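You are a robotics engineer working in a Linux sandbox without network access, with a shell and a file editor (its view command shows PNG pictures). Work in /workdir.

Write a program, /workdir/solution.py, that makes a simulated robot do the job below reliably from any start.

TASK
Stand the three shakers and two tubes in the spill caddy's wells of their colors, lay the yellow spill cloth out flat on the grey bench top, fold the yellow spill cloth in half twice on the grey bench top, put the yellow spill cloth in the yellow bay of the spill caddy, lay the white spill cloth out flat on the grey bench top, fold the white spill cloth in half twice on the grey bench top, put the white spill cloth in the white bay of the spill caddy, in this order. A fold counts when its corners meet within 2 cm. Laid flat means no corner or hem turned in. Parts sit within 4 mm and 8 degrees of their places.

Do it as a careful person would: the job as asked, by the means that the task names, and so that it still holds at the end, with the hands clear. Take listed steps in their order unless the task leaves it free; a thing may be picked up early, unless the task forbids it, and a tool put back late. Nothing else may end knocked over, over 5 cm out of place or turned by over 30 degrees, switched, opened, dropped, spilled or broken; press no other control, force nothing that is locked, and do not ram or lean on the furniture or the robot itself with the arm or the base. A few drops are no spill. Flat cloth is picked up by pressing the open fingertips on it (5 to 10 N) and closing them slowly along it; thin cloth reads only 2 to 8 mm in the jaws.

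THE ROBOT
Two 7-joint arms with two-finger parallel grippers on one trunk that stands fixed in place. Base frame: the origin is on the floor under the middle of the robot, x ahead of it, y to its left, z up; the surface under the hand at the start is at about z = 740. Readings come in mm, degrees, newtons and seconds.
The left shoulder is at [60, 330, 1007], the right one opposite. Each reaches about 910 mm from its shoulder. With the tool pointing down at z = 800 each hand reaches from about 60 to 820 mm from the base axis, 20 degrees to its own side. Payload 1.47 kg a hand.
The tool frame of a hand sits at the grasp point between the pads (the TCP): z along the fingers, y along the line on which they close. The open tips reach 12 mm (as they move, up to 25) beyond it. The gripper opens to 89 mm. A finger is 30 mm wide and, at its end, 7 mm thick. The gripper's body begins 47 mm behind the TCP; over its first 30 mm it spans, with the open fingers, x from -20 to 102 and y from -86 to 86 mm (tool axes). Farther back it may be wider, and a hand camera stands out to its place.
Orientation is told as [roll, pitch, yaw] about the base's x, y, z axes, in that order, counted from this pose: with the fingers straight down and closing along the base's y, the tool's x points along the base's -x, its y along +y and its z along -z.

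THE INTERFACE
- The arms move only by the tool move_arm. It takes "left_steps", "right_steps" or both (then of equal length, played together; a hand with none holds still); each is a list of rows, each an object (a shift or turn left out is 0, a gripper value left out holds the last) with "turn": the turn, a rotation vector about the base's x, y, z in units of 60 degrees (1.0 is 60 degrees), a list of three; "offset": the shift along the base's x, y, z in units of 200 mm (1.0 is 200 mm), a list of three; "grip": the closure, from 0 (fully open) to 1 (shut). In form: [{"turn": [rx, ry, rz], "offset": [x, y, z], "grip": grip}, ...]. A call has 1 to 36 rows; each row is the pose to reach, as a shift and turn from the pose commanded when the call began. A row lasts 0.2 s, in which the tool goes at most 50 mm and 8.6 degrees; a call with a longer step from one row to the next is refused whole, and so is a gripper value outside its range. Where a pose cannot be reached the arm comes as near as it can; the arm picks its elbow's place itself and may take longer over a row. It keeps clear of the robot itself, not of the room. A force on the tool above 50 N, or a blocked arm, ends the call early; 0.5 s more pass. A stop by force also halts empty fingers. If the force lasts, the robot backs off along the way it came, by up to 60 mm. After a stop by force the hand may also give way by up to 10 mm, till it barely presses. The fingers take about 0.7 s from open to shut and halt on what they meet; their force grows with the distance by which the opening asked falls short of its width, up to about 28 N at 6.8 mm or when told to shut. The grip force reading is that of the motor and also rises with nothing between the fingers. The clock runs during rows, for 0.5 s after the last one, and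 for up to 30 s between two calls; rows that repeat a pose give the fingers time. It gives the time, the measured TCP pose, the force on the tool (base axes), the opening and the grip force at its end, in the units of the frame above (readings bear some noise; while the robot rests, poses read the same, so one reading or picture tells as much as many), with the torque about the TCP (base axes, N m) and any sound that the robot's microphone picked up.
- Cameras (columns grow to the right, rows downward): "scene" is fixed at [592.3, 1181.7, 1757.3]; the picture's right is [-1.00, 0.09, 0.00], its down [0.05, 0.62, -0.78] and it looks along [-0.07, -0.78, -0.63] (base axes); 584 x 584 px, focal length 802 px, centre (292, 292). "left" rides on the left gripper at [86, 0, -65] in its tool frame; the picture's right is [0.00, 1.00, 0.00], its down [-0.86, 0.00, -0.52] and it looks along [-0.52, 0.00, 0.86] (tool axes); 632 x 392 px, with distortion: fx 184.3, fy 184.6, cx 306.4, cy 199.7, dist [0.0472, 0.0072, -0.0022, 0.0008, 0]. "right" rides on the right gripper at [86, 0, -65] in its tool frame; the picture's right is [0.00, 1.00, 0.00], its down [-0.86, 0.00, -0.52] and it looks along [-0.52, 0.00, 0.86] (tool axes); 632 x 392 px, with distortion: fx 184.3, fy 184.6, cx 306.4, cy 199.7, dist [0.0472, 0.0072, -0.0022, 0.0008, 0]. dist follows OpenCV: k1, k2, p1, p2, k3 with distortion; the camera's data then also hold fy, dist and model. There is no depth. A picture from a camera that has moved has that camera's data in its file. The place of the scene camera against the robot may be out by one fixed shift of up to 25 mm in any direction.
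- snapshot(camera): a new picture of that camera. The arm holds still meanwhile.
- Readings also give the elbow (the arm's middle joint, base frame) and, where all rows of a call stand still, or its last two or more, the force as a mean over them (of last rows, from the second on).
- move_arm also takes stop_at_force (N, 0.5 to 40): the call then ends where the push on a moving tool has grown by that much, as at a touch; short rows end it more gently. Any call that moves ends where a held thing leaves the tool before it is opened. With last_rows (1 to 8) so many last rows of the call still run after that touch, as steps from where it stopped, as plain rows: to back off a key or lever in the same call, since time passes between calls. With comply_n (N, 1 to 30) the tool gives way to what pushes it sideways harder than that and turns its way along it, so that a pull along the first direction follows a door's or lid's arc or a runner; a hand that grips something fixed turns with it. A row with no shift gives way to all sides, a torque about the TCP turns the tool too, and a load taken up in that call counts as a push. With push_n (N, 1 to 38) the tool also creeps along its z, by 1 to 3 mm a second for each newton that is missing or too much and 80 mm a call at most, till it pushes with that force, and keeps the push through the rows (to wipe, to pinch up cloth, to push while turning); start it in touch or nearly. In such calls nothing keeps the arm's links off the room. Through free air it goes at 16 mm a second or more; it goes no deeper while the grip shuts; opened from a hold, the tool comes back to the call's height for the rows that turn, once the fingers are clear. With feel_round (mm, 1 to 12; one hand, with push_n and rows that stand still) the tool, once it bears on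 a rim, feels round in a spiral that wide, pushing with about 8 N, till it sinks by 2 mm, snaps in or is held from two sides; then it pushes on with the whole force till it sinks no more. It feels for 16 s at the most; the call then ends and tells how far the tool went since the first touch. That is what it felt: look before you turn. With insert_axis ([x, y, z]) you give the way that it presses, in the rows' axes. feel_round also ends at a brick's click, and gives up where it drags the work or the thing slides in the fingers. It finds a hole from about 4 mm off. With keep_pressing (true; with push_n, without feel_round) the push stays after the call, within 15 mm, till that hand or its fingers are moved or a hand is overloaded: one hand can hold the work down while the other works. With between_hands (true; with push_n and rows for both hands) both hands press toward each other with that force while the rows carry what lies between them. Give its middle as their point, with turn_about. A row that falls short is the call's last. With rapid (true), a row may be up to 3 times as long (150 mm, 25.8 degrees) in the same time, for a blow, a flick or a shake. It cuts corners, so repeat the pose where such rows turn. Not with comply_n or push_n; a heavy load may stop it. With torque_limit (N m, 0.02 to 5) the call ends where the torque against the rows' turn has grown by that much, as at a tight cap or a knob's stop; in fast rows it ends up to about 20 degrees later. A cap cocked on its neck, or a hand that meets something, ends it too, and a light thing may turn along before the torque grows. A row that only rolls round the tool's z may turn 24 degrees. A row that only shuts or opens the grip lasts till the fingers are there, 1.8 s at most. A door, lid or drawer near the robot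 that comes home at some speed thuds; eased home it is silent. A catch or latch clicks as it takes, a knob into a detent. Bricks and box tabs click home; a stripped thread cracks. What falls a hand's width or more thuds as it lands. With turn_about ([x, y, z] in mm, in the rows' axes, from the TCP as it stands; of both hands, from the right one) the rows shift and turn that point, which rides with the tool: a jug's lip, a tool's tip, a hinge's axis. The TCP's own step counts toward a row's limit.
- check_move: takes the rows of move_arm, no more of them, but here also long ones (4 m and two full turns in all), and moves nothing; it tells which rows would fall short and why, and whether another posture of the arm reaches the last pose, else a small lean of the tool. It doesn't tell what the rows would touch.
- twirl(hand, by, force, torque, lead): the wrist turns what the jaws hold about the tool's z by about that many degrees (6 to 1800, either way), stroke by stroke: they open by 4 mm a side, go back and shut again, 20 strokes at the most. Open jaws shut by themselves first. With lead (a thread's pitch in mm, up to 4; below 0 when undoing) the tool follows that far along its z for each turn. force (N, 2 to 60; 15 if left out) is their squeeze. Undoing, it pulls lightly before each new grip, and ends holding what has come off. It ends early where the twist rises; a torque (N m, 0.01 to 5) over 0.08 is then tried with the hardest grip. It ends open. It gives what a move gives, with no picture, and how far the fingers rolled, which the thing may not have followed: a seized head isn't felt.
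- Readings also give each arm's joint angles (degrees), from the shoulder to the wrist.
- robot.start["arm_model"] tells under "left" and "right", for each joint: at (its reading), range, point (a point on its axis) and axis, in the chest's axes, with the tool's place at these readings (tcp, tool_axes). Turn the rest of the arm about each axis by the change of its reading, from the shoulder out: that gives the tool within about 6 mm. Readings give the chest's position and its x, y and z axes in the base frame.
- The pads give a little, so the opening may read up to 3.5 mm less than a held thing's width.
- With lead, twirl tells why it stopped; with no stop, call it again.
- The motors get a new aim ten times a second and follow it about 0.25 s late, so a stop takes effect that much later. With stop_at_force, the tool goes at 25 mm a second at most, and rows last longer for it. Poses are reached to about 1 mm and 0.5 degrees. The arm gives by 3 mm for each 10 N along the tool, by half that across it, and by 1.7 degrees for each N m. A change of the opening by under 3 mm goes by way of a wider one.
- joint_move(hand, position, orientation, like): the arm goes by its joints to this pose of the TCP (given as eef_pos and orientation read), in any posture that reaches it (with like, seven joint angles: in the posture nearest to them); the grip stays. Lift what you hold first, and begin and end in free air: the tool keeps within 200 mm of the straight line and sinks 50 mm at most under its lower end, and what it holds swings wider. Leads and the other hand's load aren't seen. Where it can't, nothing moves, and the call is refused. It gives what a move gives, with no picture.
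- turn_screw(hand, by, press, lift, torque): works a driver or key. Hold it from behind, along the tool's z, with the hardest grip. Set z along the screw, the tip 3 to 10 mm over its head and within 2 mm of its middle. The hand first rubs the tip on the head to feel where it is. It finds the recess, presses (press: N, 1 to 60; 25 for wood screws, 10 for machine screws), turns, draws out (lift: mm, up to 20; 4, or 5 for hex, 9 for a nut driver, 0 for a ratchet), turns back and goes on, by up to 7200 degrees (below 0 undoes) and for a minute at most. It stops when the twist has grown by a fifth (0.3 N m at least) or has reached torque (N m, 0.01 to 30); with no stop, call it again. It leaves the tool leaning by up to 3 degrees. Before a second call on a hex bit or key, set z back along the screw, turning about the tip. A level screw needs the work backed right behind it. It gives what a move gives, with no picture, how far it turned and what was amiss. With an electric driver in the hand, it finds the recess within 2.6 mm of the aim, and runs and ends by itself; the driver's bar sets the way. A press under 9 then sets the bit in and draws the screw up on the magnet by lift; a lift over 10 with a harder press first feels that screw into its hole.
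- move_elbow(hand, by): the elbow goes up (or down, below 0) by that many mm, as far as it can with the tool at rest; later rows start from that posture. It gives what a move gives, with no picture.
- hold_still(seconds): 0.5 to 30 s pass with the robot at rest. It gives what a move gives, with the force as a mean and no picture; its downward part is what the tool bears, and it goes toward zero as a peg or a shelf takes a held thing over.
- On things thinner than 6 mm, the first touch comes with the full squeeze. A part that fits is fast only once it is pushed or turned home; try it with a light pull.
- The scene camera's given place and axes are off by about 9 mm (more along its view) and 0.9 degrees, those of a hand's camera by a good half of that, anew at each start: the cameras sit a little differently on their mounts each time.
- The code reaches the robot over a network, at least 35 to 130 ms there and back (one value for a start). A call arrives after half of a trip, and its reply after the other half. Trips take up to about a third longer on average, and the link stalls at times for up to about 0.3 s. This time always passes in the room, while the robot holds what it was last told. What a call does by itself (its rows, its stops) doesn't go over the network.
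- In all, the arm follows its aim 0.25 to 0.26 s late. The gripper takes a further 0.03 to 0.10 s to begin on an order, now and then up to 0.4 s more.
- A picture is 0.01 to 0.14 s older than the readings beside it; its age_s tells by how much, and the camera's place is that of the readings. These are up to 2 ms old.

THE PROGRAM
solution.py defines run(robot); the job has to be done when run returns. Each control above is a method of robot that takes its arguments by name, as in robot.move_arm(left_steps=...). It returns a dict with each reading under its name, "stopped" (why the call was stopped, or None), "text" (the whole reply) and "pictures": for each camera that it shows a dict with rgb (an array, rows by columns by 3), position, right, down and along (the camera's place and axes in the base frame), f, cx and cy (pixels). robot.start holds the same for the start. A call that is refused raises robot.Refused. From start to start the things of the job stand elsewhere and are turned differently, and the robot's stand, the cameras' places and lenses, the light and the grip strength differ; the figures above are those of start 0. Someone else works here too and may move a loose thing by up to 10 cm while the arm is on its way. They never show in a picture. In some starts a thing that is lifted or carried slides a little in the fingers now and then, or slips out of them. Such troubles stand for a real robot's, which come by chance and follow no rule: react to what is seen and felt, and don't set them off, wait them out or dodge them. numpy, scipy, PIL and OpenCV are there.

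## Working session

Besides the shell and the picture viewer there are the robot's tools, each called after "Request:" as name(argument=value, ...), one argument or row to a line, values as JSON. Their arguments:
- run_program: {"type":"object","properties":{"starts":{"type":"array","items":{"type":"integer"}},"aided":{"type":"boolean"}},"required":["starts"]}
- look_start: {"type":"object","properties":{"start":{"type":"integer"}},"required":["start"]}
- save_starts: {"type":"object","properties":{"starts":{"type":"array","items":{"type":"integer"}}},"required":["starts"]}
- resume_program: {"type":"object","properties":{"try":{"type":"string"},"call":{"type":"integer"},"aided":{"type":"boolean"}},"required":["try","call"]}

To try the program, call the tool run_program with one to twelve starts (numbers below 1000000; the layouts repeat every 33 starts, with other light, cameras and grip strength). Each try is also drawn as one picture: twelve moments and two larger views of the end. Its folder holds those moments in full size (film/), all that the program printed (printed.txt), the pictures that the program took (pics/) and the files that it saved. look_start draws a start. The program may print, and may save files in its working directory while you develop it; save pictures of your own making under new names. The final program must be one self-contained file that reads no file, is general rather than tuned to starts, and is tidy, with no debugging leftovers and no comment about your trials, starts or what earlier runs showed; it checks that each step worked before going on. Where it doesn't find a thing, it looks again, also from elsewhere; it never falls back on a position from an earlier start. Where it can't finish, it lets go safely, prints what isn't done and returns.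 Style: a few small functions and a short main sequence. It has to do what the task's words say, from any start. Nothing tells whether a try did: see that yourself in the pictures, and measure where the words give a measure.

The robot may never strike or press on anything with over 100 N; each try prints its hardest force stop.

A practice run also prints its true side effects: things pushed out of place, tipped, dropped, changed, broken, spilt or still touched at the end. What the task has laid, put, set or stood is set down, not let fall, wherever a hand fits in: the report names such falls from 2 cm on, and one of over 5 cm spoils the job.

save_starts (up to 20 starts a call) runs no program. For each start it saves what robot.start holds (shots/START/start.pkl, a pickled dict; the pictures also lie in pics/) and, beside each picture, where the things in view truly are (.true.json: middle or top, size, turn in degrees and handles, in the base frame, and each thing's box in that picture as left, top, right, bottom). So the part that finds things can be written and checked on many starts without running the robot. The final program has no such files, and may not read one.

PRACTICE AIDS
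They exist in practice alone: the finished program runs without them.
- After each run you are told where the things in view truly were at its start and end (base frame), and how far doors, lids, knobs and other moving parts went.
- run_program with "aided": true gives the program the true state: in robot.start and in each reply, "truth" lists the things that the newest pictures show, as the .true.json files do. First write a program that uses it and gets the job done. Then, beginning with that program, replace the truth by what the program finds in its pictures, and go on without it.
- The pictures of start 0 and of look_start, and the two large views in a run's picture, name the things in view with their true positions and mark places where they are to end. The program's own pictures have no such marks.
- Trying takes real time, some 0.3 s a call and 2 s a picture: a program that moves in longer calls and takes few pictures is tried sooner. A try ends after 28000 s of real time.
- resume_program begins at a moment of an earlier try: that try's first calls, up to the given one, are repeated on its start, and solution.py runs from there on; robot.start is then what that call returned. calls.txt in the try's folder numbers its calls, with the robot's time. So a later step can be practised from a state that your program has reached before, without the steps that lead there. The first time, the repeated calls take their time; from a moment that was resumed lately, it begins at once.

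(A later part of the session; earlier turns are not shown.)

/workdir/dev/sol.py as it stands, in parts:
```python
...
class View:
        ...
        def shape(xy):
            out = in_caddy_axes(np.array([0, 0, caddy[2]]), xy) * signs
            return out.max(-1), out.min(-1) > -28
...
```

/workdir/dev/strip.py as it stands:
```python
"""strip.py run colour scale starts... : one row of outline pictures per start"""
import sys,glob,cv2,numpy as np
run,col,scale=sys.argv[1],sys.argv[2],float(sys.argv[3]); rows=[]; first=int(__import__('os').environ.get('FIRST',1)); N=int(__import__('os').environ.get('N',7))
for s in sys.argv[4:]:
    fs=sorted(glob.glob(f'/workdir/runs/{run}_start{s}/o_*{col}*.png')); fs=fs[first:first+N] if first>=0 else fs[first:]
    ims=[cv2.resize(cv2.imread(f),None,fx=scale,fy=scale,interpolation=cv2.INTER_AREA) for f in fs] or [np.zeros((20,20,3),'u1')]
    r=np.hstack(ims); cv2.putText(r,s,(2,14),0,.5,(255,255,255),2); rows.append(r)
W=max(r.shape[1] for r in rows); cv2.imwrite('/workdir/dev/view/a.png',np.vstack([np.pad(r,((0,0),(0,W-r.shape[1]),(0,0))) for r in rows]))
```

```bash
cd /workdir; for s in $(seq 100 111); do echo "== $s $(head -1 runs/014_start$s/log.txt)"; grep -E "^(SEE|PROBE|Trouble|sol.Trouble|[A-Za-z]*Error)" runs/014_start$s/log.txt | awk '/^SEE/{ if($4=="fold1"||$4=="fold2"){match($0,/box [0-9. ]+/); printf " %s[%s]",$4,substr($0,RSTART+4,RLENGTH-5)} else {match($0,/side [0-9]+/); printf " %s%s",($4=="first"?"\n  ":substr($4,1,1)),substr($0,RSTART+5,RLENGTH-5)}; next} /^PROBE/{printf " P(%s %s)",$3,$4; next} {printf " %s",$0}'; echo; done; FIRST=1 N=10 python3 dev/strip.py 014 yellow 0.42 103 104 106 108 100 101 102
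```

```text
== 100 {}
 
  155 d202 l210 l221 l243 fold1[258.0 128.1] P(6.3@2/5.4@3 5.9@2/5.3@3) fold2[149.3 147.7] P(7.1@2/6.2@3 4.4@2/3.7@3) 
  145 d153 l166 l229 l234 l234 l237 l241 fold1[260.6 126.9] P(6.9@3/5.9@4 5.4@2/5.0@5) fold2[167.2 141.8] P(6.1@2/5.5@4 12.0@2/11.2@3)
== 101 {'lean1': 25, 'lean2': 25, 'skew': 90}
 
  152 d190 l212 l225 l241 l233 l228 l237 l238 l243 fold1[256.0 129.1] P(6.5@2/5.4@2 6.0@1/5.3@4) fold2[145.1 139.2] P(5.8@1/4.9@3 7.1@1/6.3@3) 
  145 d143 d166 d154 d170 l174 l176 d148 d175 l161 sol.Trouble: the white cloth does not lie flat
== 102 {'w2': 70, 'skew': 45, 'du': 15, 'dv': 15}
 
  149 d202 d180 l242 l239 fold1[252.3 128.3] P(6.0@0/5.3@4 5.3@2/4.9@4) fold2[140.7 140.6] P(10.8@1/9.8@3 7.7@1/6.7@3) 
  138 d149 d160 l178 l173 d200 l218 l242 fold1[258.5 128.3] P(6.4@1/5.6@3 5.7@2/4.9@3) fold2[154.1 141.6] P(8.3@1/7.1@3 6.7@2/5.7@3)
== 103 {'lean1': 25, 'lean2': 25, 'w2': 70, 'w3': 85, 'f3': 10}
 
  147 d194 d167 l178 l179 d173 l228 l237 l240 l238 sol.Trouble: the yellow cloth does not lie flat
== 104 {'toridge': 20, 'skew': 90, 'w3': 85, 'f3': 10}
 
  150 d163 d146 d140 d131 d161 d166 d168 d200 l216 sol.Trouble: the yellow cloth does not lie flat
== 105 {'lean1': 25, 'lean2': 25, 'toridge': 20, 'skew': -45, 'du': 15, 'dv': 15}
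 
  148 d156 d153 d180 l184 l236 l244 l242 fold1[260.0 127.3] P(6.0@2/5.2@4 5.0@2/4.4@4) fold2[140.9 138.0] P(3.7@1/3.3@4 6.4@2/5.7@4) 
  137 d176 d128 d170 l240 fold1[261.0 132.8] P(3.5@2/3.0@3 5.2@1/4.7@4) fold2[227.8 146.2] P(4.0@2/3.5@4 3.7@3/3.2@4)
== 106 {'foldrun': 290, 'facing': 180, 'w3': 50}
 
  153 d179 d170 d149 d145 l146 l174 l237 l232 l238 sol.Trouble: the yellow cloth does not lie flat
== 107 {'lean2': 32, 'foldrun': 290, 'facing': 180, 'skew': 90, 'w3': 50}
 
  150 d192 l232 l231 l246 l242 fold1[255.4 128.7] P(6.6@2/5.5@3 6.1@1/5.3@3) fold2[157.7 141.3] P(9.1@2/8.4@3 8.6@-0/6.8@3) 
  140 d173 l222 l244 fold1[254.1 129.1] P(6.2@2/5.3@4 6.2@2/5.5@4) fold2[143.3 140.6] P(6.9@1/4.3@1 5.6@2/4.8@3)
== 108 {'facing': 180, 'w2': 70, 'toridge': 20, 'skew': 90, 'du': 20}
 
  154 d190 d183 d148 d139 d144 d173 d181 d167 d159 sol.Trouble: the yellow cloth does not lie flat
== 109 {'facing': 90, 'lean1': 15, 'lean2': 15, 'letgo': 50, 'dv': 20}
 
  149 d149 d158 d163 l156 l195 l224 l225 l243 fold1[256.1 126.4] P(6.5@1/5.6@3 6.7@2/5.7@4) fold2[141.5 135.1] P(7.3@1/6.5@3 5.9@2/5.0@2) 
  141 d146 d153 d169 d157 d164 d151 d137 d148 l182 sol.Trouble: the white cloth does not lie flat
== 110 {'facing': 90, 'lean2': 25, 'w2': 85, 'f2': 10, 'skew': -45, 'du': 20, 'dv': 20, 'w3': 55}
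 
  148 d172 d150 d210 l208 l243 l240 fold1[255.0 128.1] P(6.1@2/5.3@4 6.3@2/5.4@4) fold2[139.4 134.6] P(9.7@2/8.8@3 6.7@1/5.7@4) 
  139 d153 l164 l169 d163 d141 d153 d172 d159 l159 sol.Trouble: the white cloth does not lie flat
== 111 {'facing': 180, 'lean2': 25, 'toridge': -15, 'skew': 90, 'du': -20}
 
  154 d150 d175 l239 l240 fold1[254.5 128.1] P(6.3@2/5.6@3 6.1@3/5.5@4) fold2[154.1 143.5] P(8.5@3/7.7@3 7.5@1/6.4@3) 
  164 d164 d162 d142 d181 l240 l241 fold1[255.4 128.4] P(6.0@1/5.4@3 6.2@1/5.3@4) fold2[142.5 136.2] P(8.0@2/7.1@3 5.6@1/4.5@3)
```

View /workdir/dev/view/a.png

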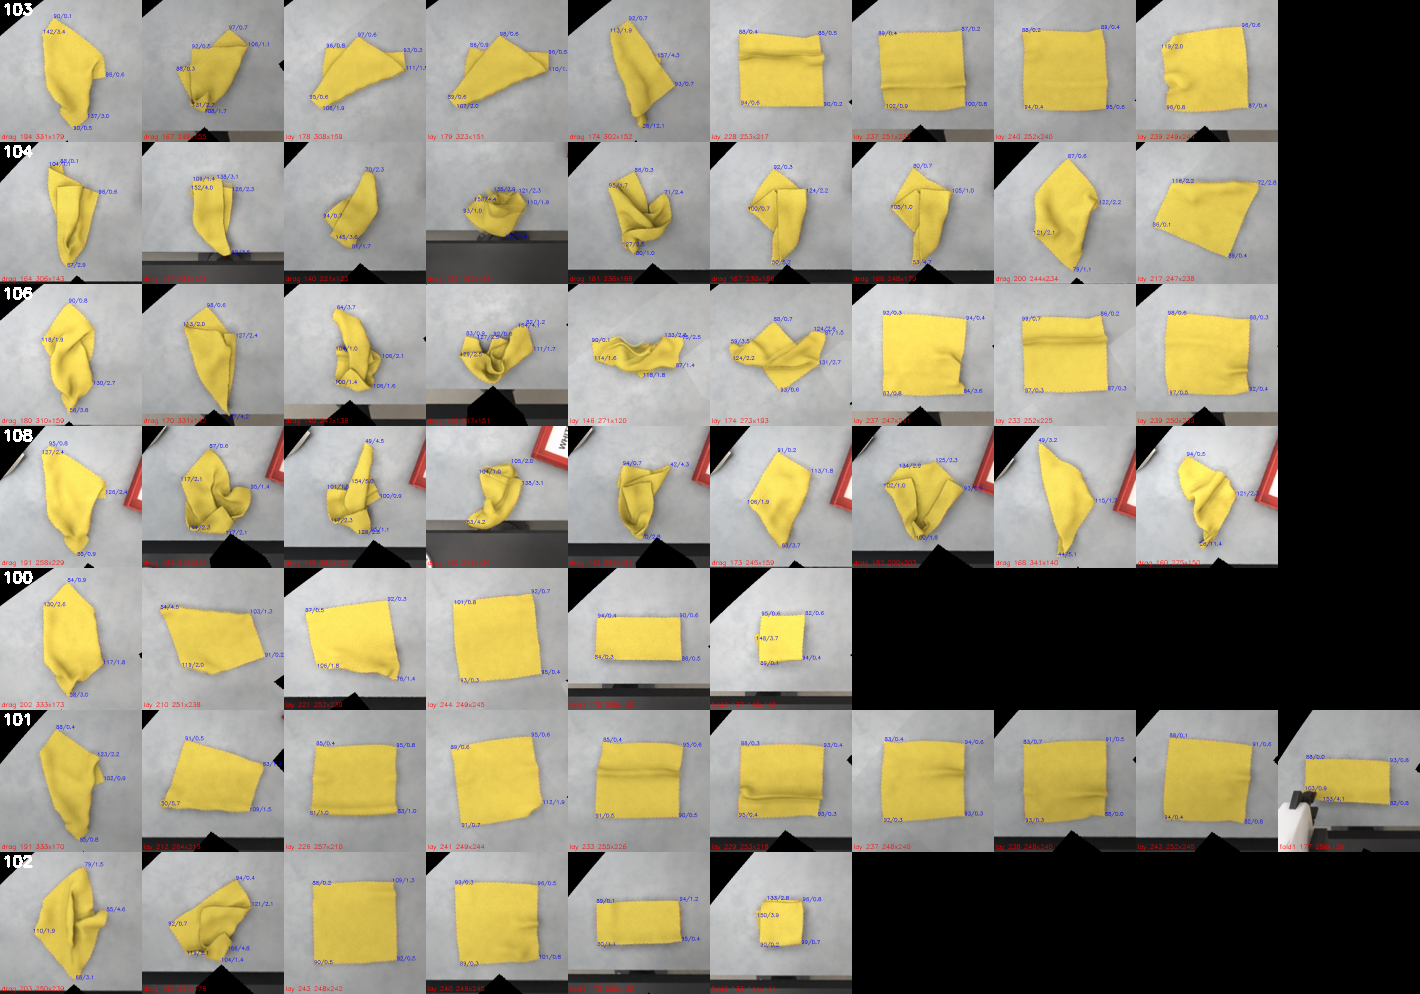

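```bash
cd /workdir; python3 - <<'E'
import cv2,glob,numpy as np
cols=[]
for s,k in ((100,0),(100,1),(101,0),(102,0),(105,0),(107,1),(109,0),(110,0)):
    d=f'/workdir/runs/014_start{s}/'; col=('yellow','white')[k]
    S=sorted(glob.glob(d+'s_*.png'))[4*k:4*k+4]; O=sorted(glob.glob(d+f'o_*{col}.png'))[-1]
    ims=[cv2.resize(cv2.imread(O)[88:248,88:248],(300,300),interpolation=cv2.INTER_CUBIC)]+[cv2.resize(i,(300,300*i.shape[0]//i.shape[1]),interpolation=cv2.INTER_CUBIC) for i in map(cv2.imread,(S[1],S[2]))]
    cv2.putText(ims[0],f'{s}',(2,16),0,.6,(0,0,255),2); cols.append(np.vstack(ims))
cv2.imwrite('/workdir/dev/view/b.png',np.vstack([np.hstack(cols[:4]),np.hstack(cols[4:])]))
E
```

```text
(no output)
```

View /workdir/dev/view/b.png

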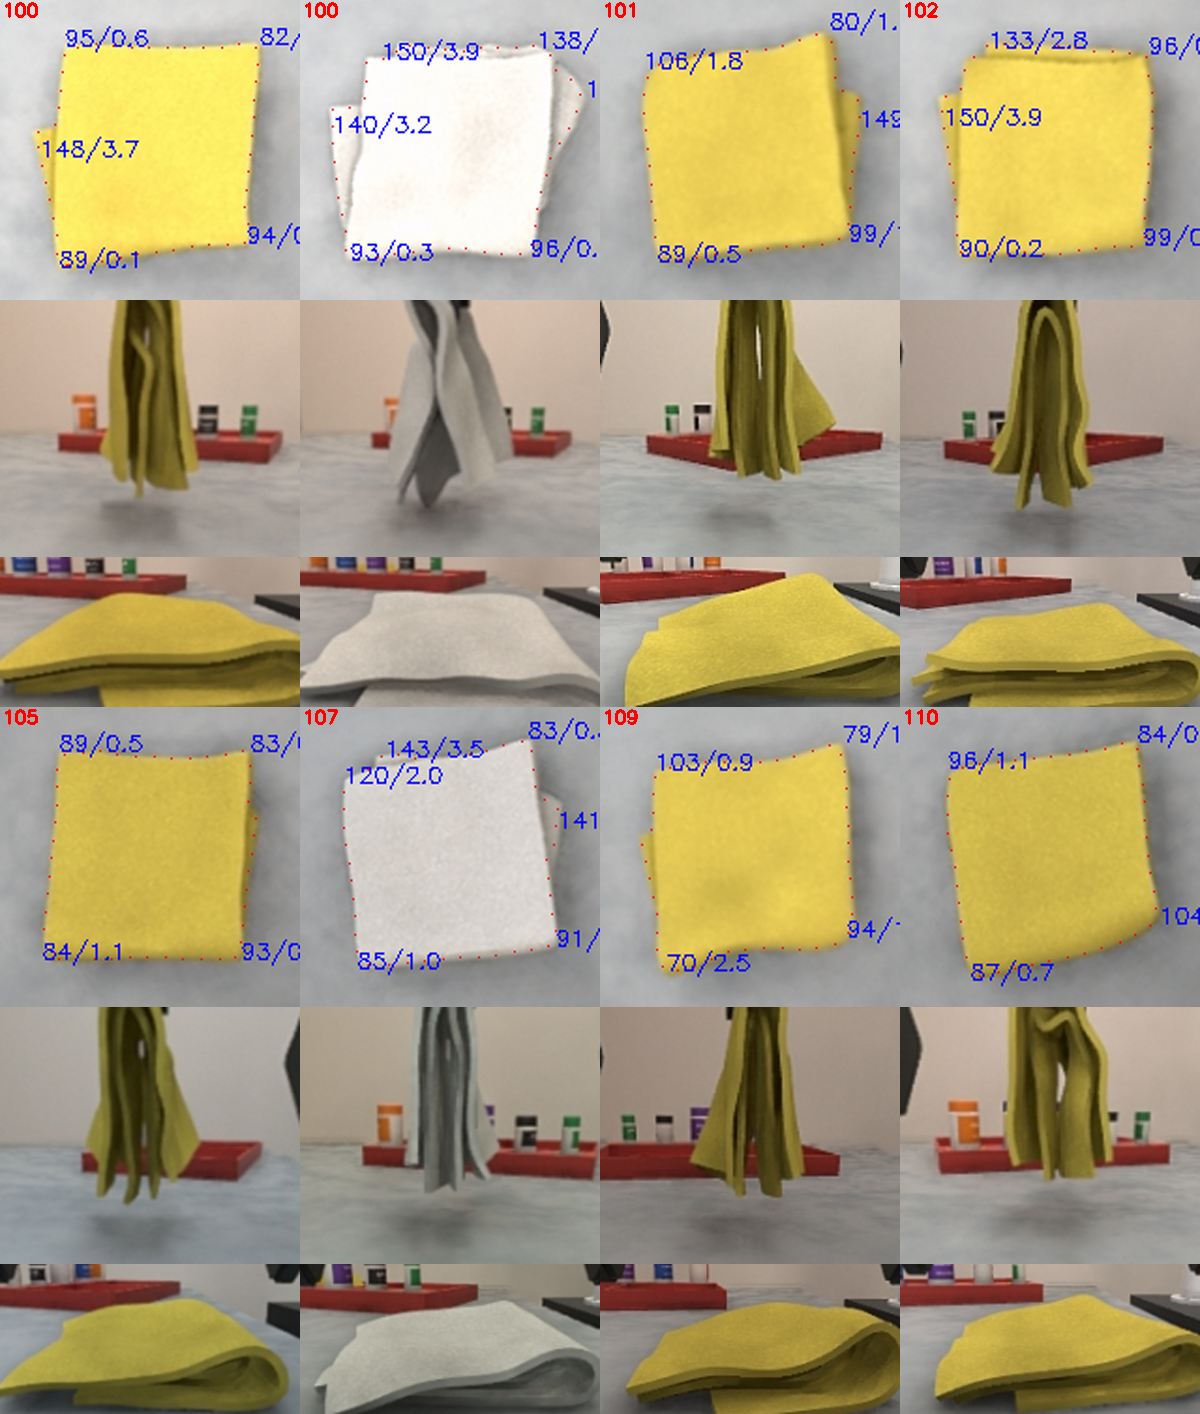

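```bash
cd /workdir; python3 - <<'E'
import cv2,glob,numpy as np
cols=[]
for s,k in ((100,0),(101,0),(102,1),(105,0),(107,1),(109,0),(110,0),(111,0)):
    d=f'/workdir/runs/014_start{s}/'; col=('yellow','white')[k]
    S=sorted(glob.glob(d+'s_*.png'))[4*k:4*k+4]
    ims=[cv2.resize(i,(260,260*i.shape[0]//i.shape[1]),interpolation=cv2.INTER_CUBIC) for i in map(cv2.imread,(S[0],S[3],d+f'b_{col}.png'))]
    cv2.putText(ims[0],f'{s}',(2,16),0,.6,(0,0,255),2); cols.append(np.vstack(ims))
cv2.imwrite('/workdir/dev/view/b.png',np.vstack([np.hstack(cols[:4]),np.hstack(cols[4:])]))
E
for s in 100 101 102 105 107 109 110 111; do echo $s $(grep -E "push_n': (7|8|10)|PROBE fold2" runs/014_start$s/log.txt | grep -A1 "PROBE fold2" | grep push_n | sed -E 's/.* R4 \[[^,]*,[^,]*, ([0-9.]+)\].* w([0-9.]+) .*/z\1 w\2/'); done
```

```text
100 z779.5 w16.4 z779.8 w13.2
101 z779.5 w12.1
102 z779.8 w7.9 z778.2 w8.4
105 z777.4 w13.5 z777.5 w11.4
107 z780.0 w8.8 z780.1 w9.9
109 z778.2 w12.6
110 z778.0 w4.5
111 z778.8 w19.7 z779.3 w14.0
```

View /workdir/dev/view/b.png

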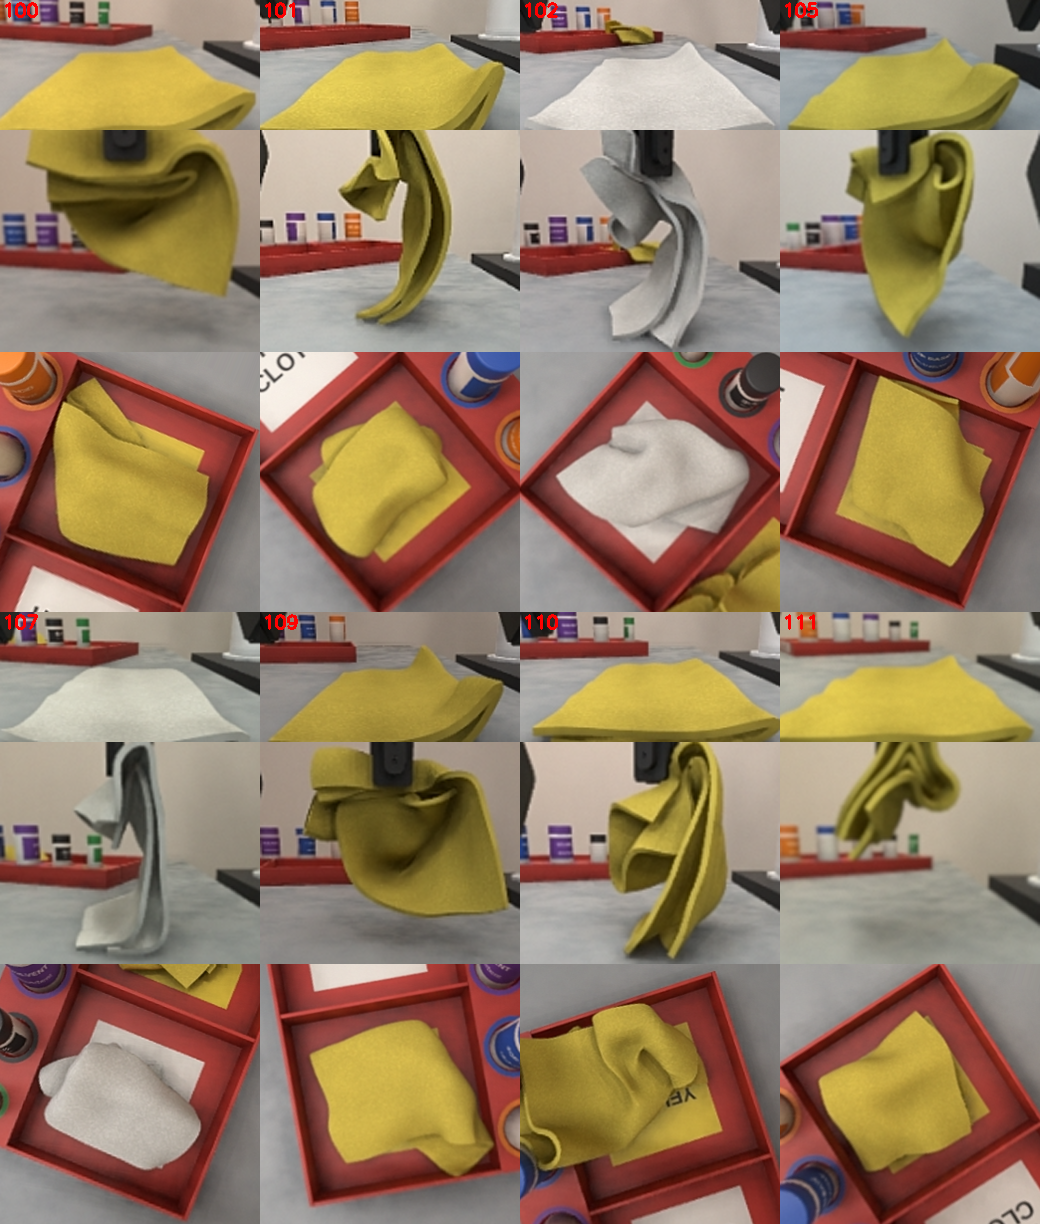

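```bash
cd /workdir
python3 - <<'E'
import cv2,glob,numpy as np
r1=[];r2=[];r3=[]
for s in (100,101,107,111):
    d=f'/workdir/runs/014_start{s}/'
    r1.append(cv2.resize(cv2.imread(d+'o_00_yellow.png')[48:288,48:288],(340,340),interpolation=cv2.INTER_CUBIC))
    r2.append(cv2.resize(cv2.imread(sorted(glob.glob(d+'o_*white.png'))[0])[48:288,48:288],(340,340),interpolation=cv2.INTER_CUBIC))
cv2.imwrite('/workdir/dev/view/b.png',np.vstack([np.hstack(r1),np.hstack(r2)]))
E
FIRST=1 N=10 python3 dev/strip.py 014 white 0.42 100 101 102 109 110 111
```

```text
(no output)
```

```bash
cd /workdir; ls; ls dev dev/parts; wc -l dev/parts/*
```

```text
dev
pics
runs
shots
solution.py
start0
dev:
__pycache__
build.sh
cl0.py
dbg.py
devx.py
lg.sh
mont.py
off.py
parts
rig0.py
sol.py
strip.py
t1.py
t10.py
t11.py
t12.py
t13.py
t2.py
t3.py
t4.py
t5.py
t6.py
t7.py
t8.py
t9.py
view

dev/parts:
10_core.py
20_view.py
30_find.py
40_room.py
50_bottles.py
60_outline.py
70_cloth.py
  186 dev/parts/10_core.py
  159 dev/parts/20_view.py
  187 dev/parts/30_find.py
  162 dev/parts/40_room.py
  250 dev/parts/50_bottles.py
  112 dev/parts/60_outline.py
  255 dev/parts/70_cloth.py
 1311 total
```

View /workdir/dev/view/b.png

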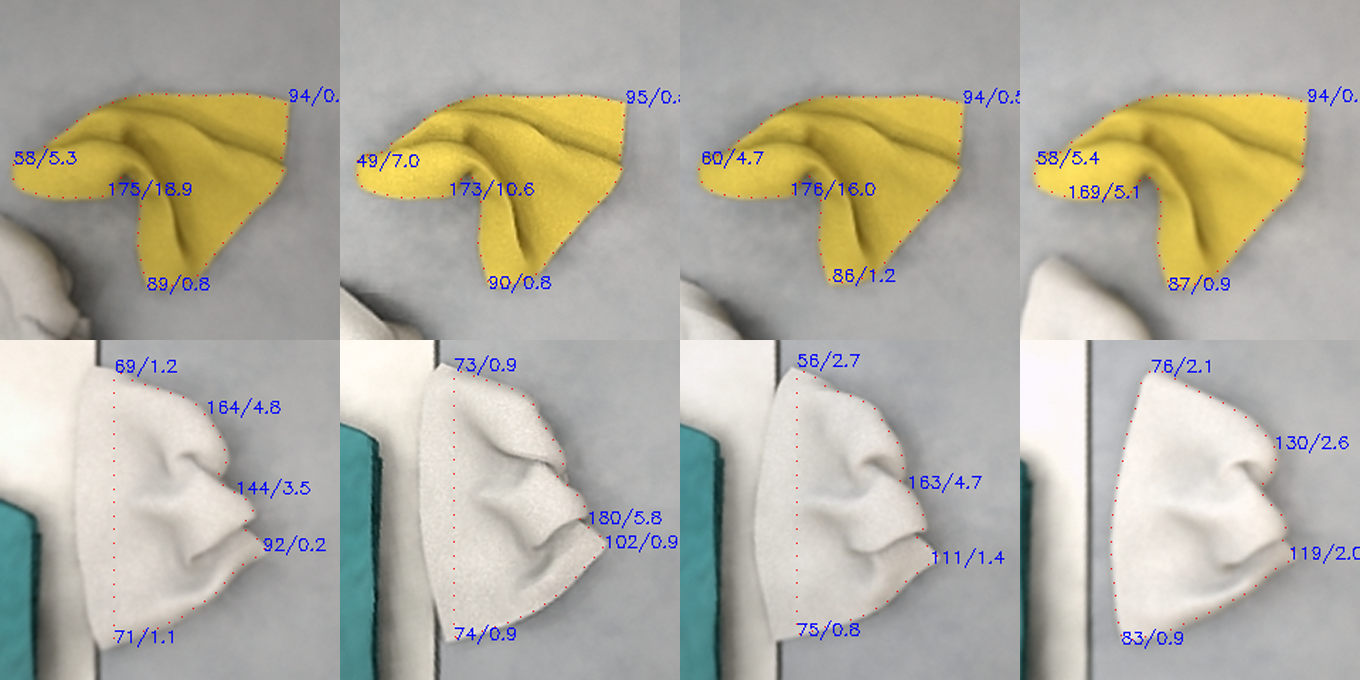

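View /workdir/dev/view/a.png

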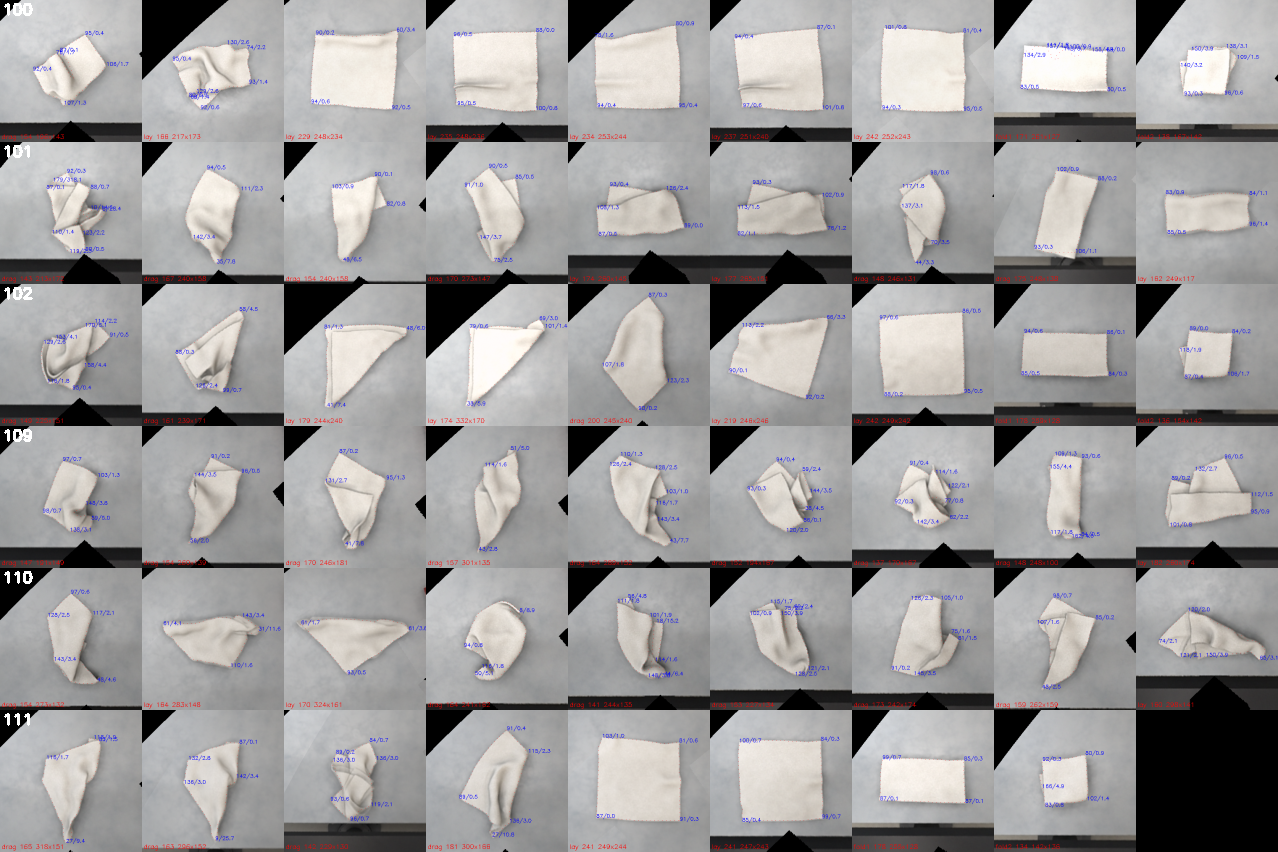

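```bash
cd /workdir; cat dev/parts/10_core.py dev/parts/20_view.py
```

```text
"""Stock the spill caddy: stand the bottles in their wells, then flatten, fold and stow both cloths.

A hand pose is [x, y, z, turn, lean_x, lean_y] in mm and degrees: `turn` is the compass direction of
the hand's camera side, and `lean` is the way and angle by which the fingers point off straight down.
"""
import collections
import itertools
import math

import cv2
import numpy as np
from scipy import ndimage, optimize
from scipy.spatial.transform import Rotation

LEFT, RIGHT = "left", "right"
HANDS = (LEFT, RIGHT)
SIDE = {LEFT: 1.0, RIGHT: -1.0}
BENCH = 740.0
TIP = 24.5                  # the nearly shut fingertips reach this far beyond the TCP
FULL_OPEN = 88.6
TRAVEL = 990.0              # TCP height at which a hand, or a bottle in it, clears everything


class Trouble(Exception):
    """A step did not work out."""


# ---------------------------------------------------------------- geometry

def unit(v):
    return np.asarray(v, float) / max(np.linalg.norm(v), 1e-9)


def perp(v):
    return np.array([-v[1], v[0]])


def heading(v):
    return math.degrees(math.atan2(v[1], v[0]))


def towards(degrees):
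    return np.array([math.cos(math.radians(degrees)), math.sin(math.radians(degrees))])


def wrap(degrees):
    return (degrees + 180.0) % 360.0 - 180.0


def gap(a, b):
    return float(np.linalg.norm(np.asarray(a)[:2] - np.asarray(b)[:2]))


def pose(xy, z, turn, lean=(0.0, 0.0)):
    return np.array([xy[0], xy[1], z, turn, lean[0], lean[1]], float)


def raised(p, dz):
    return p + [0, 0, dz, 0, 0, 0]


def at_height(p, z):
    return raised(p, z - p[2])


def tool_axes(p):
    c, s = towards(p[3])
    lean = Rotation.from_rotvec([p[5], -p[4], 0.0], degrees=True).as_matrix()
    return lean @ np.array([[c, s, 0.0], [s, -c, 0.0], [0.0, 0.0, -1.0]])


# ---------------------------------------------------------------- the arms

UPPER_ARM, FOREARM, WRIST_OFFSET, WRIST_TO_TCP = 297.7, 351.2, 76.0, 247.0
FOREARM_KINK = math.radians(12.8)


def shoulder(hand):
    return np.array([60.0, 330.0 * SIDE[hand], 1007.0])


def bearing(hand, xy):
    return heading(np.asarray(xy)[:2] - shoulder(hand)[:2])


def wrist_turn(hand, xy, direction):
    """The value of `turn` for that direction which lies within the wrist's range at xy."""
    return bearing(hand, xy) + wrap(direction - bearing(hand, xy))


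def slack(hand, p):
    """How far (roughly in mm) a pose is from the arm's limits with the elbow up; below 0 is out of reach."""
    axes = tool_axes(p)
    z, radial = axes[:, 2], np.zeros(3)
    for _ in range(3):
        span = p[:3] - WRIST_TO_TCP * z - WRIST_OFFSET * radial - shoulder(hand)
        length, along, level = np.linalg.norm(span), unit(span), unit([*perp(span), 0.0])
        cosine = (FOREARM ** 2 + length ** 2 - UPPER_ARM ** 2) / (2 * FOREARM * length)
        droop = math.acos(np.clip(cosine, -1, 1)) + FOREARM_KINK
        under = math.cos(droop) * np.cross(level, along) - math.sin(droop) * along
        twist = math.atan(z @ level / (z @ under + math.copysign(0.1, z @ under)))
        radial = unit(np.cross(z, math.cos(twist) * level - math.sin(twist) * under))
    roll = math.degrees(math.atan2(np.cross(axes[:, 0], radial) @ z, axes[:, 0] @ radial))
    nominal = p[3] - bearing(hand, p)
    roll = nominal + wrap(roll - nominal)
    return min(UPPER_ARM + FOREARM - 3 - length, length - 165, 2 * (163 - abs(roll)), 3 * (68 - abs(math.degrees(twist))))


def way_slack(hand, poses):
    """The least slack along straight moves through the poses."""
    halves = [(a + b) / 2 for a, b in zip(poses, poses[1:])]
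    return min(slack(hand, p) for p in [*poses, *halves])


def closure(opening):
    return float(np.clip(1 - opening / FULL_OPEN, 0, 1))


class Rig:
    """The robot, with its latest readings and the corrections found for its hand cameras."""

    def __init__(self, robot):
        self.robot = robot
        self.pose, self.aim = {}, {}
        self.mount = {hand: np.zeros(6) for hand in HANDS}
        self.balance = {hand: np.ones(3) for hand in HANDS}
        self.sweep_shifts = itertools.cycle([(0, 0), (-50, 60), (-20, -70)])
        self.note(robot.start, dict.fromkeys(HANDS))

    def note(self, reply, aims):
        """Takes in a reply; `aims` gives the poses that were commanded, or None where the robot chose its own."""
        self.reply = reply
        for hand in HANDS:
            axes = Rotation.from_euler("xyz", reply[hand + "_orientation"], degrees=True).as_matrix() * [-1, 1, -1]
            lean = unit(axes[:2, 2]) * math.degrees(math.acos(np.clip(-axes[2, 2], -1, 1)))
            upright = tool_axes(pose((0, 0), 0, 0, lean)).T @ axes[:, 0]
            place = reply[hand + "_eef_pos"]
            rough = bearing(hand, place) + SIDE[hand] * reply[hand + "_joint angles"][6]
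            self.pose[hand] = np.array([*place, rough + wrap(-heading(upright) - rough), *lean])
        for hand, aim in aims.items():
            kept = aim is not None and not reply.get("stopped") and np.linalg.norm(aim - self.pose[hand]) < 6
            self.aim[hand] = 0.8 * aim + 0.2 * self.pose[hand] if kept else self.pose[hand].copy()

    def opening(self, hand):
        return self.reply[hand + "_opening"]

    def force(self, hand):
        return np.array(self.reply[hand + "_contact_force"])

    def rows(self, hand, path, opening):
        start = self.aim[hand]
        back = tool_axes(start).T
        grip = {} if opening is None else {"grip": closure(opening)}
        return [{"offset": ((p - start)[:3] / 200).tolist(),
                 "turn": (Rotation.from_matrix(tool_axes(p) @ back).as_rotvec(degrees=True) / 60).tolist(), **grip}
                for p in path]

    def move(self, ways, step=42.0, opening=None, settle=0, **options):
        """Moves hands together along straight legs ({hand: pose or poses}); tells whether they arrived."""
        ways = {hand: np.vstack([self.aim[hand], way]) for hand, way in ways.items()}
        legs = np.stack([np.diff(way, axis=0) for way in ways.values()])
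        counts = np.maximum(np.linalg.norm(legs[..., :3], axis=2) / step, np.linalg.norm(legs[..., 3:], axis=2) / 7.5)
        marks = np.r_[0, np.cumsum(np.maximum(np.ceil(counts.max(axis=0)), 1))]
        ticks = np.arange(1, marks[-1] + 1 + settle)
        paths = {hand: np.stack([np.interp(ticks, marks, way[:, k]) for k in range(6)], 1) for hand, way in ways.items()}
        done = 0
        while done < len(ticks):
            swing = np.max([abs(path[done:, 3] - self.pose[hand][3]) for hand, path in paths.items()], axis=0)
            end = done + max(1, min(36, int(np.sum(np.maximum.accumulate(swing) < 170))))
            steps = {hand + "_steps": self.rows(hand, path[done:end], opening) for hand, path in paths.items()}
            self.note(self.robot.move_arm(**steps, **options), {hand: path[end - 1] for hand, path in paths.items()})
            if self.reply["stopped"] or any(np.linalg.norm(self.pose[hand] - path[end - 1]) > 22 for hand, path in paths.items()):
                return False
            done = end
        return True

    def fingers(self, hands, openings, **options):
        rows = [{"grip": closure(opening)} for opening in openings]
        reply = self.robot.move_arm(**{hand + "_steps": rows for hand in hands}, **options)
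        self.note(reply, dict.fromkeys(hands) if options else {})

    def look(self, hand):
        picture = self.robot.snapshot(camera=hand)["pictures"][hand]
        return View(picture, self.mount[hand], self.balance[hand], self.pose[hand], self.opening(hand))


# ---------------------------------------------------------------- pictures

CAMERA_IN_TOOL = np.array([86.0, 0.0, -65.0])


class Grid:
    """A level raster over the bench: the first index runs along x, the second along y."""

    def __init__(self, low, high, step):
        self.low, self.step = np.array(low[:2], float), step
        counts = np.round((np.array(high[:2]) - self.low) / step).astype(int) + 1
        self.xy = self.low + step * np.stack(np.indices(counts), -1)

    @classmethod
    def around(cls, centre, reach, step):
        return cls(np.array(centre[:2]) - reach, np.array(centre[:2]) + reach, step)

    def at(self, z):
        return np.dstack([self.xy, np.full(self.xy.shape[:2], float(z))])

    def place(self, index):
        return self.low + self.step * np.asarray(index, float)

    def peak(self, score):
        """Place and height of the highest point of a score map, finer than the raster."""
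        index = np.array(np.unravel_index(np.argmax(score), score.shape))
        fine = index.astype(float)
        for axis, d in enumerate(np.eye(2, dtype=int)):
            if 0 < index[axis] < score.shape[axis] - 1:
                a, b, c = (score[tuple(index + k * d)] for k in (-1, 0, 1))
                fine[axis] += 0.5 * (a - c) / min(a - 2 * b + c, -1e-9)
        return self.place(fine), float(score.max())


BENCH_GRID = Grid((150, -950), (1100, 750), 4.0)


def box_corners(x, y, z):
    return np.array(list(itertools.product(x, y, z)), float)


class View:
    """One picture of a hand camera; `mount` and `balance` are that camera's corrections."""

    def __init__(self, picture, mount, balance, hand_pose, opening):
        self.picture, self.mount, self.balance = picture, mount, balance
        self.rgb = np.asarray(picture["rgb"], np.float32)
        self.clear = np.zeros(self.rgb.shape[:2], np.uint8)
        self.clear[2:-2, 2:-2] = 1
        half, parts = opening / 2, [box_corners((-40, 46), (-75, 75), (-62, -42))]
        for side in (-1, 1):
            parts.append(box_corners((-21, 21), (side * (half - 7), side * (half + 19)), (-25, 22 if half > 40 else 31)))
            parts.append(box_corners((-24, 24), (side * (half - 7), side * (half + 44)), (-60, -14)))
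        for part in parts:
            outline = self.pixels(hand_pose[:3] + part @ tool_axes(hand_pose).T, np.zeros(6))
            cv2.fillConvexPoly(self.clear, cv2.convexHull(outline.astype(np.int32)), 0)

    def frame(self, mount=None):
        mount = self.mount if mount is None else mount
        axes = np.stack([self.picture[k] for k in ("right", "down", "along")], 1)
        return self.picture["position"] + axes @ mount[:3], axes @ Rotation.from_rotvec(mount[3:], degrees=True).as_matrix()

    @property
    def place(self):
        return self.frame()[0]

    def pixels(self, points, mount=None):
        place, axes = self.frame(mount)
        local = (points - place) @ axes
        depth = np.maximum(local[..., 2], 1e-3)
        x, y = np.clip(local[..., 0] / depth, -2.5, 2.5), np.clip(local[..., 1] / depth, -2.5, 2.5)
        k1, k2, p1, p2, k3 = self.picture.get("dist", np.zeros(5))
        r2 = x * x + y * y
        radial = 1 + r2 * (k1 + r2 * (k2 + r2 * k3))
        u = x * radial + 2 * p1 * x * y + p2 * (r2 + 2 * x * x)
        v = y * radial + p1 * (r2 + 2 * y * y) + 2 * p2 * x * y
        f = self.picture["f"]
        return np.stack([f * u + self.picture["cx"], self.picture.get("fy", f) * v + self.picture["cy"]], -1)

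    def sample(self, points):
        """Colours at a 2-D array of points, balanced so that the bench is grey, and which points are in sight."""
        uv = self.pixels(points).astype(np.float32)
        rgb = cv2.remap(self.rgb, uv, None, cv2.INTER_CUBIC, borderMode=cv2.BORDER_REPLICATE)
        return (np.clip(rgb, 1, 255) * self.balance).astype(np.float32), cv2.remap(self.clear, uv, None, cv2.INTER_NEAREST) > 0

    def steepness(self, points):
        """Cosine of the angle between the line of sight and straight down."""
        rays = self.place - points
        return rays[..., 2] / np.linalg.norm(rays, axis=-1)


def hue_and_saturation(rgb):
    hsv = cv2.cvtColor(rgb, cv2.COLOR_RGB2HSV)
    return hsv[..., 0], hsv[..., 1]


HUES = {"red": (3, 13, 0.38), "orange": (27, 11, 0.45), "yellow": (50, 13, 0.33),
        "green": (125, 35, 0.28), "blue": (220, 20, 0.30), "purple": (280, 28, 0.26)}


def coloured(rgb, colour):
    hue, saturation = hue_and_saturation(rgb)
    if colour == "black":
        value = rgb.max(-1)
        surroundings = cv2.morphologyEx(value, cv2.MORPH_CLOSE, np.ones((25, 25), np.uint8))
        usual = np.median(value[value > 0.5 * np.percentile(value, 90)])
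        return (value < 0.68 * np.minimum(surroundings, 1.12 * usual)) & (saturation < 0.3)
    middle, spread, least = HUES[colour]
    return (abs(wrap(hue - middle)) < spread) & (saturation > least) & (rgb.max(-1) > 25)


def warmth(rgb):
    """Log ratio of red to blue: zero on the bench, whatever the shade, and above it on white cloth."""
    return np.log(rgb[..., 0] / rgb[..., 2])


def mosaic(views, grid, z, feature):
    """Mean of a feature over the views, each counting by how steeply it looks; and where any of them sees."""
    points = grid.at(z)
    total, weights = 0.0, 0.0
    for view in views:
        rgb, seen = view.sample(points)
        weight = seen * np.maximum(view.steepness(points) - 0.35, 0) ** 4
        total, weights = total + weight * feature(rgb), weights + weight
    return (total / np.maximum(weights, 1e-12)).astype(np.float32), weights > 0


def biggest_blob(mask):
    labels, count = ndimage.label(mask)
    return labels == 1 + np.argmax(np.bincount(labels.ravel(), minlength=2)[1:]) if count else mask


def edge_match(view, centre, feature, shape, search):
    """Slides an outline over the level of `centre`, to where the feature steps up most on entering it.

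    shape(offsets) gives the signed distance from the outline and which parts of it count.
    Returns the place and the height of the step, which is zero if the outline is out of sight.
    """
    size, step = 36.0, 0.75
    distance, used = shape(Grid.around((0, 0), size, step).xy)
    kernel = (-distance * np.exp(-distance ** 2 / 4.5) * used).astype(np.float32)
    grid = Grid.around(centre, size + step * round(search / step), step)
    rgb, seen = view.sample(grid.at(centre[2]))
    total = abs(kernel).sum()
    score = cv2.matchTemplate(feature(rgb).astype(np.float32), kernel * 2 / total, cv2.TM_CCORR)
    hidden = cv2.matchTemplate((~seen).astype(np.float32), abs(kernel) / total, cv2.TM_CCORR)
    inner = Grid(grid.low + size, grid.xy[-1, -1] - size, step)
    place, strength = inner.peak(score * (hidden < 0.02))
    inside = abs(place - centre[:2]).max() < step * (round(search / step) - 0.6)
    return np.array([*place, centre[2]]), strength * inside


def camera_over(xy, height, turn, lean):
    """The hand pose that puts its camera at that height above xy."""
    p = pose((0, 0), 0, turn, lean * towards(turn))
    p[:3] = np.array([xy[0], xy[1], height]) - tool_axes(p) @ CAMERA_IN_TOOL
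    return p
```

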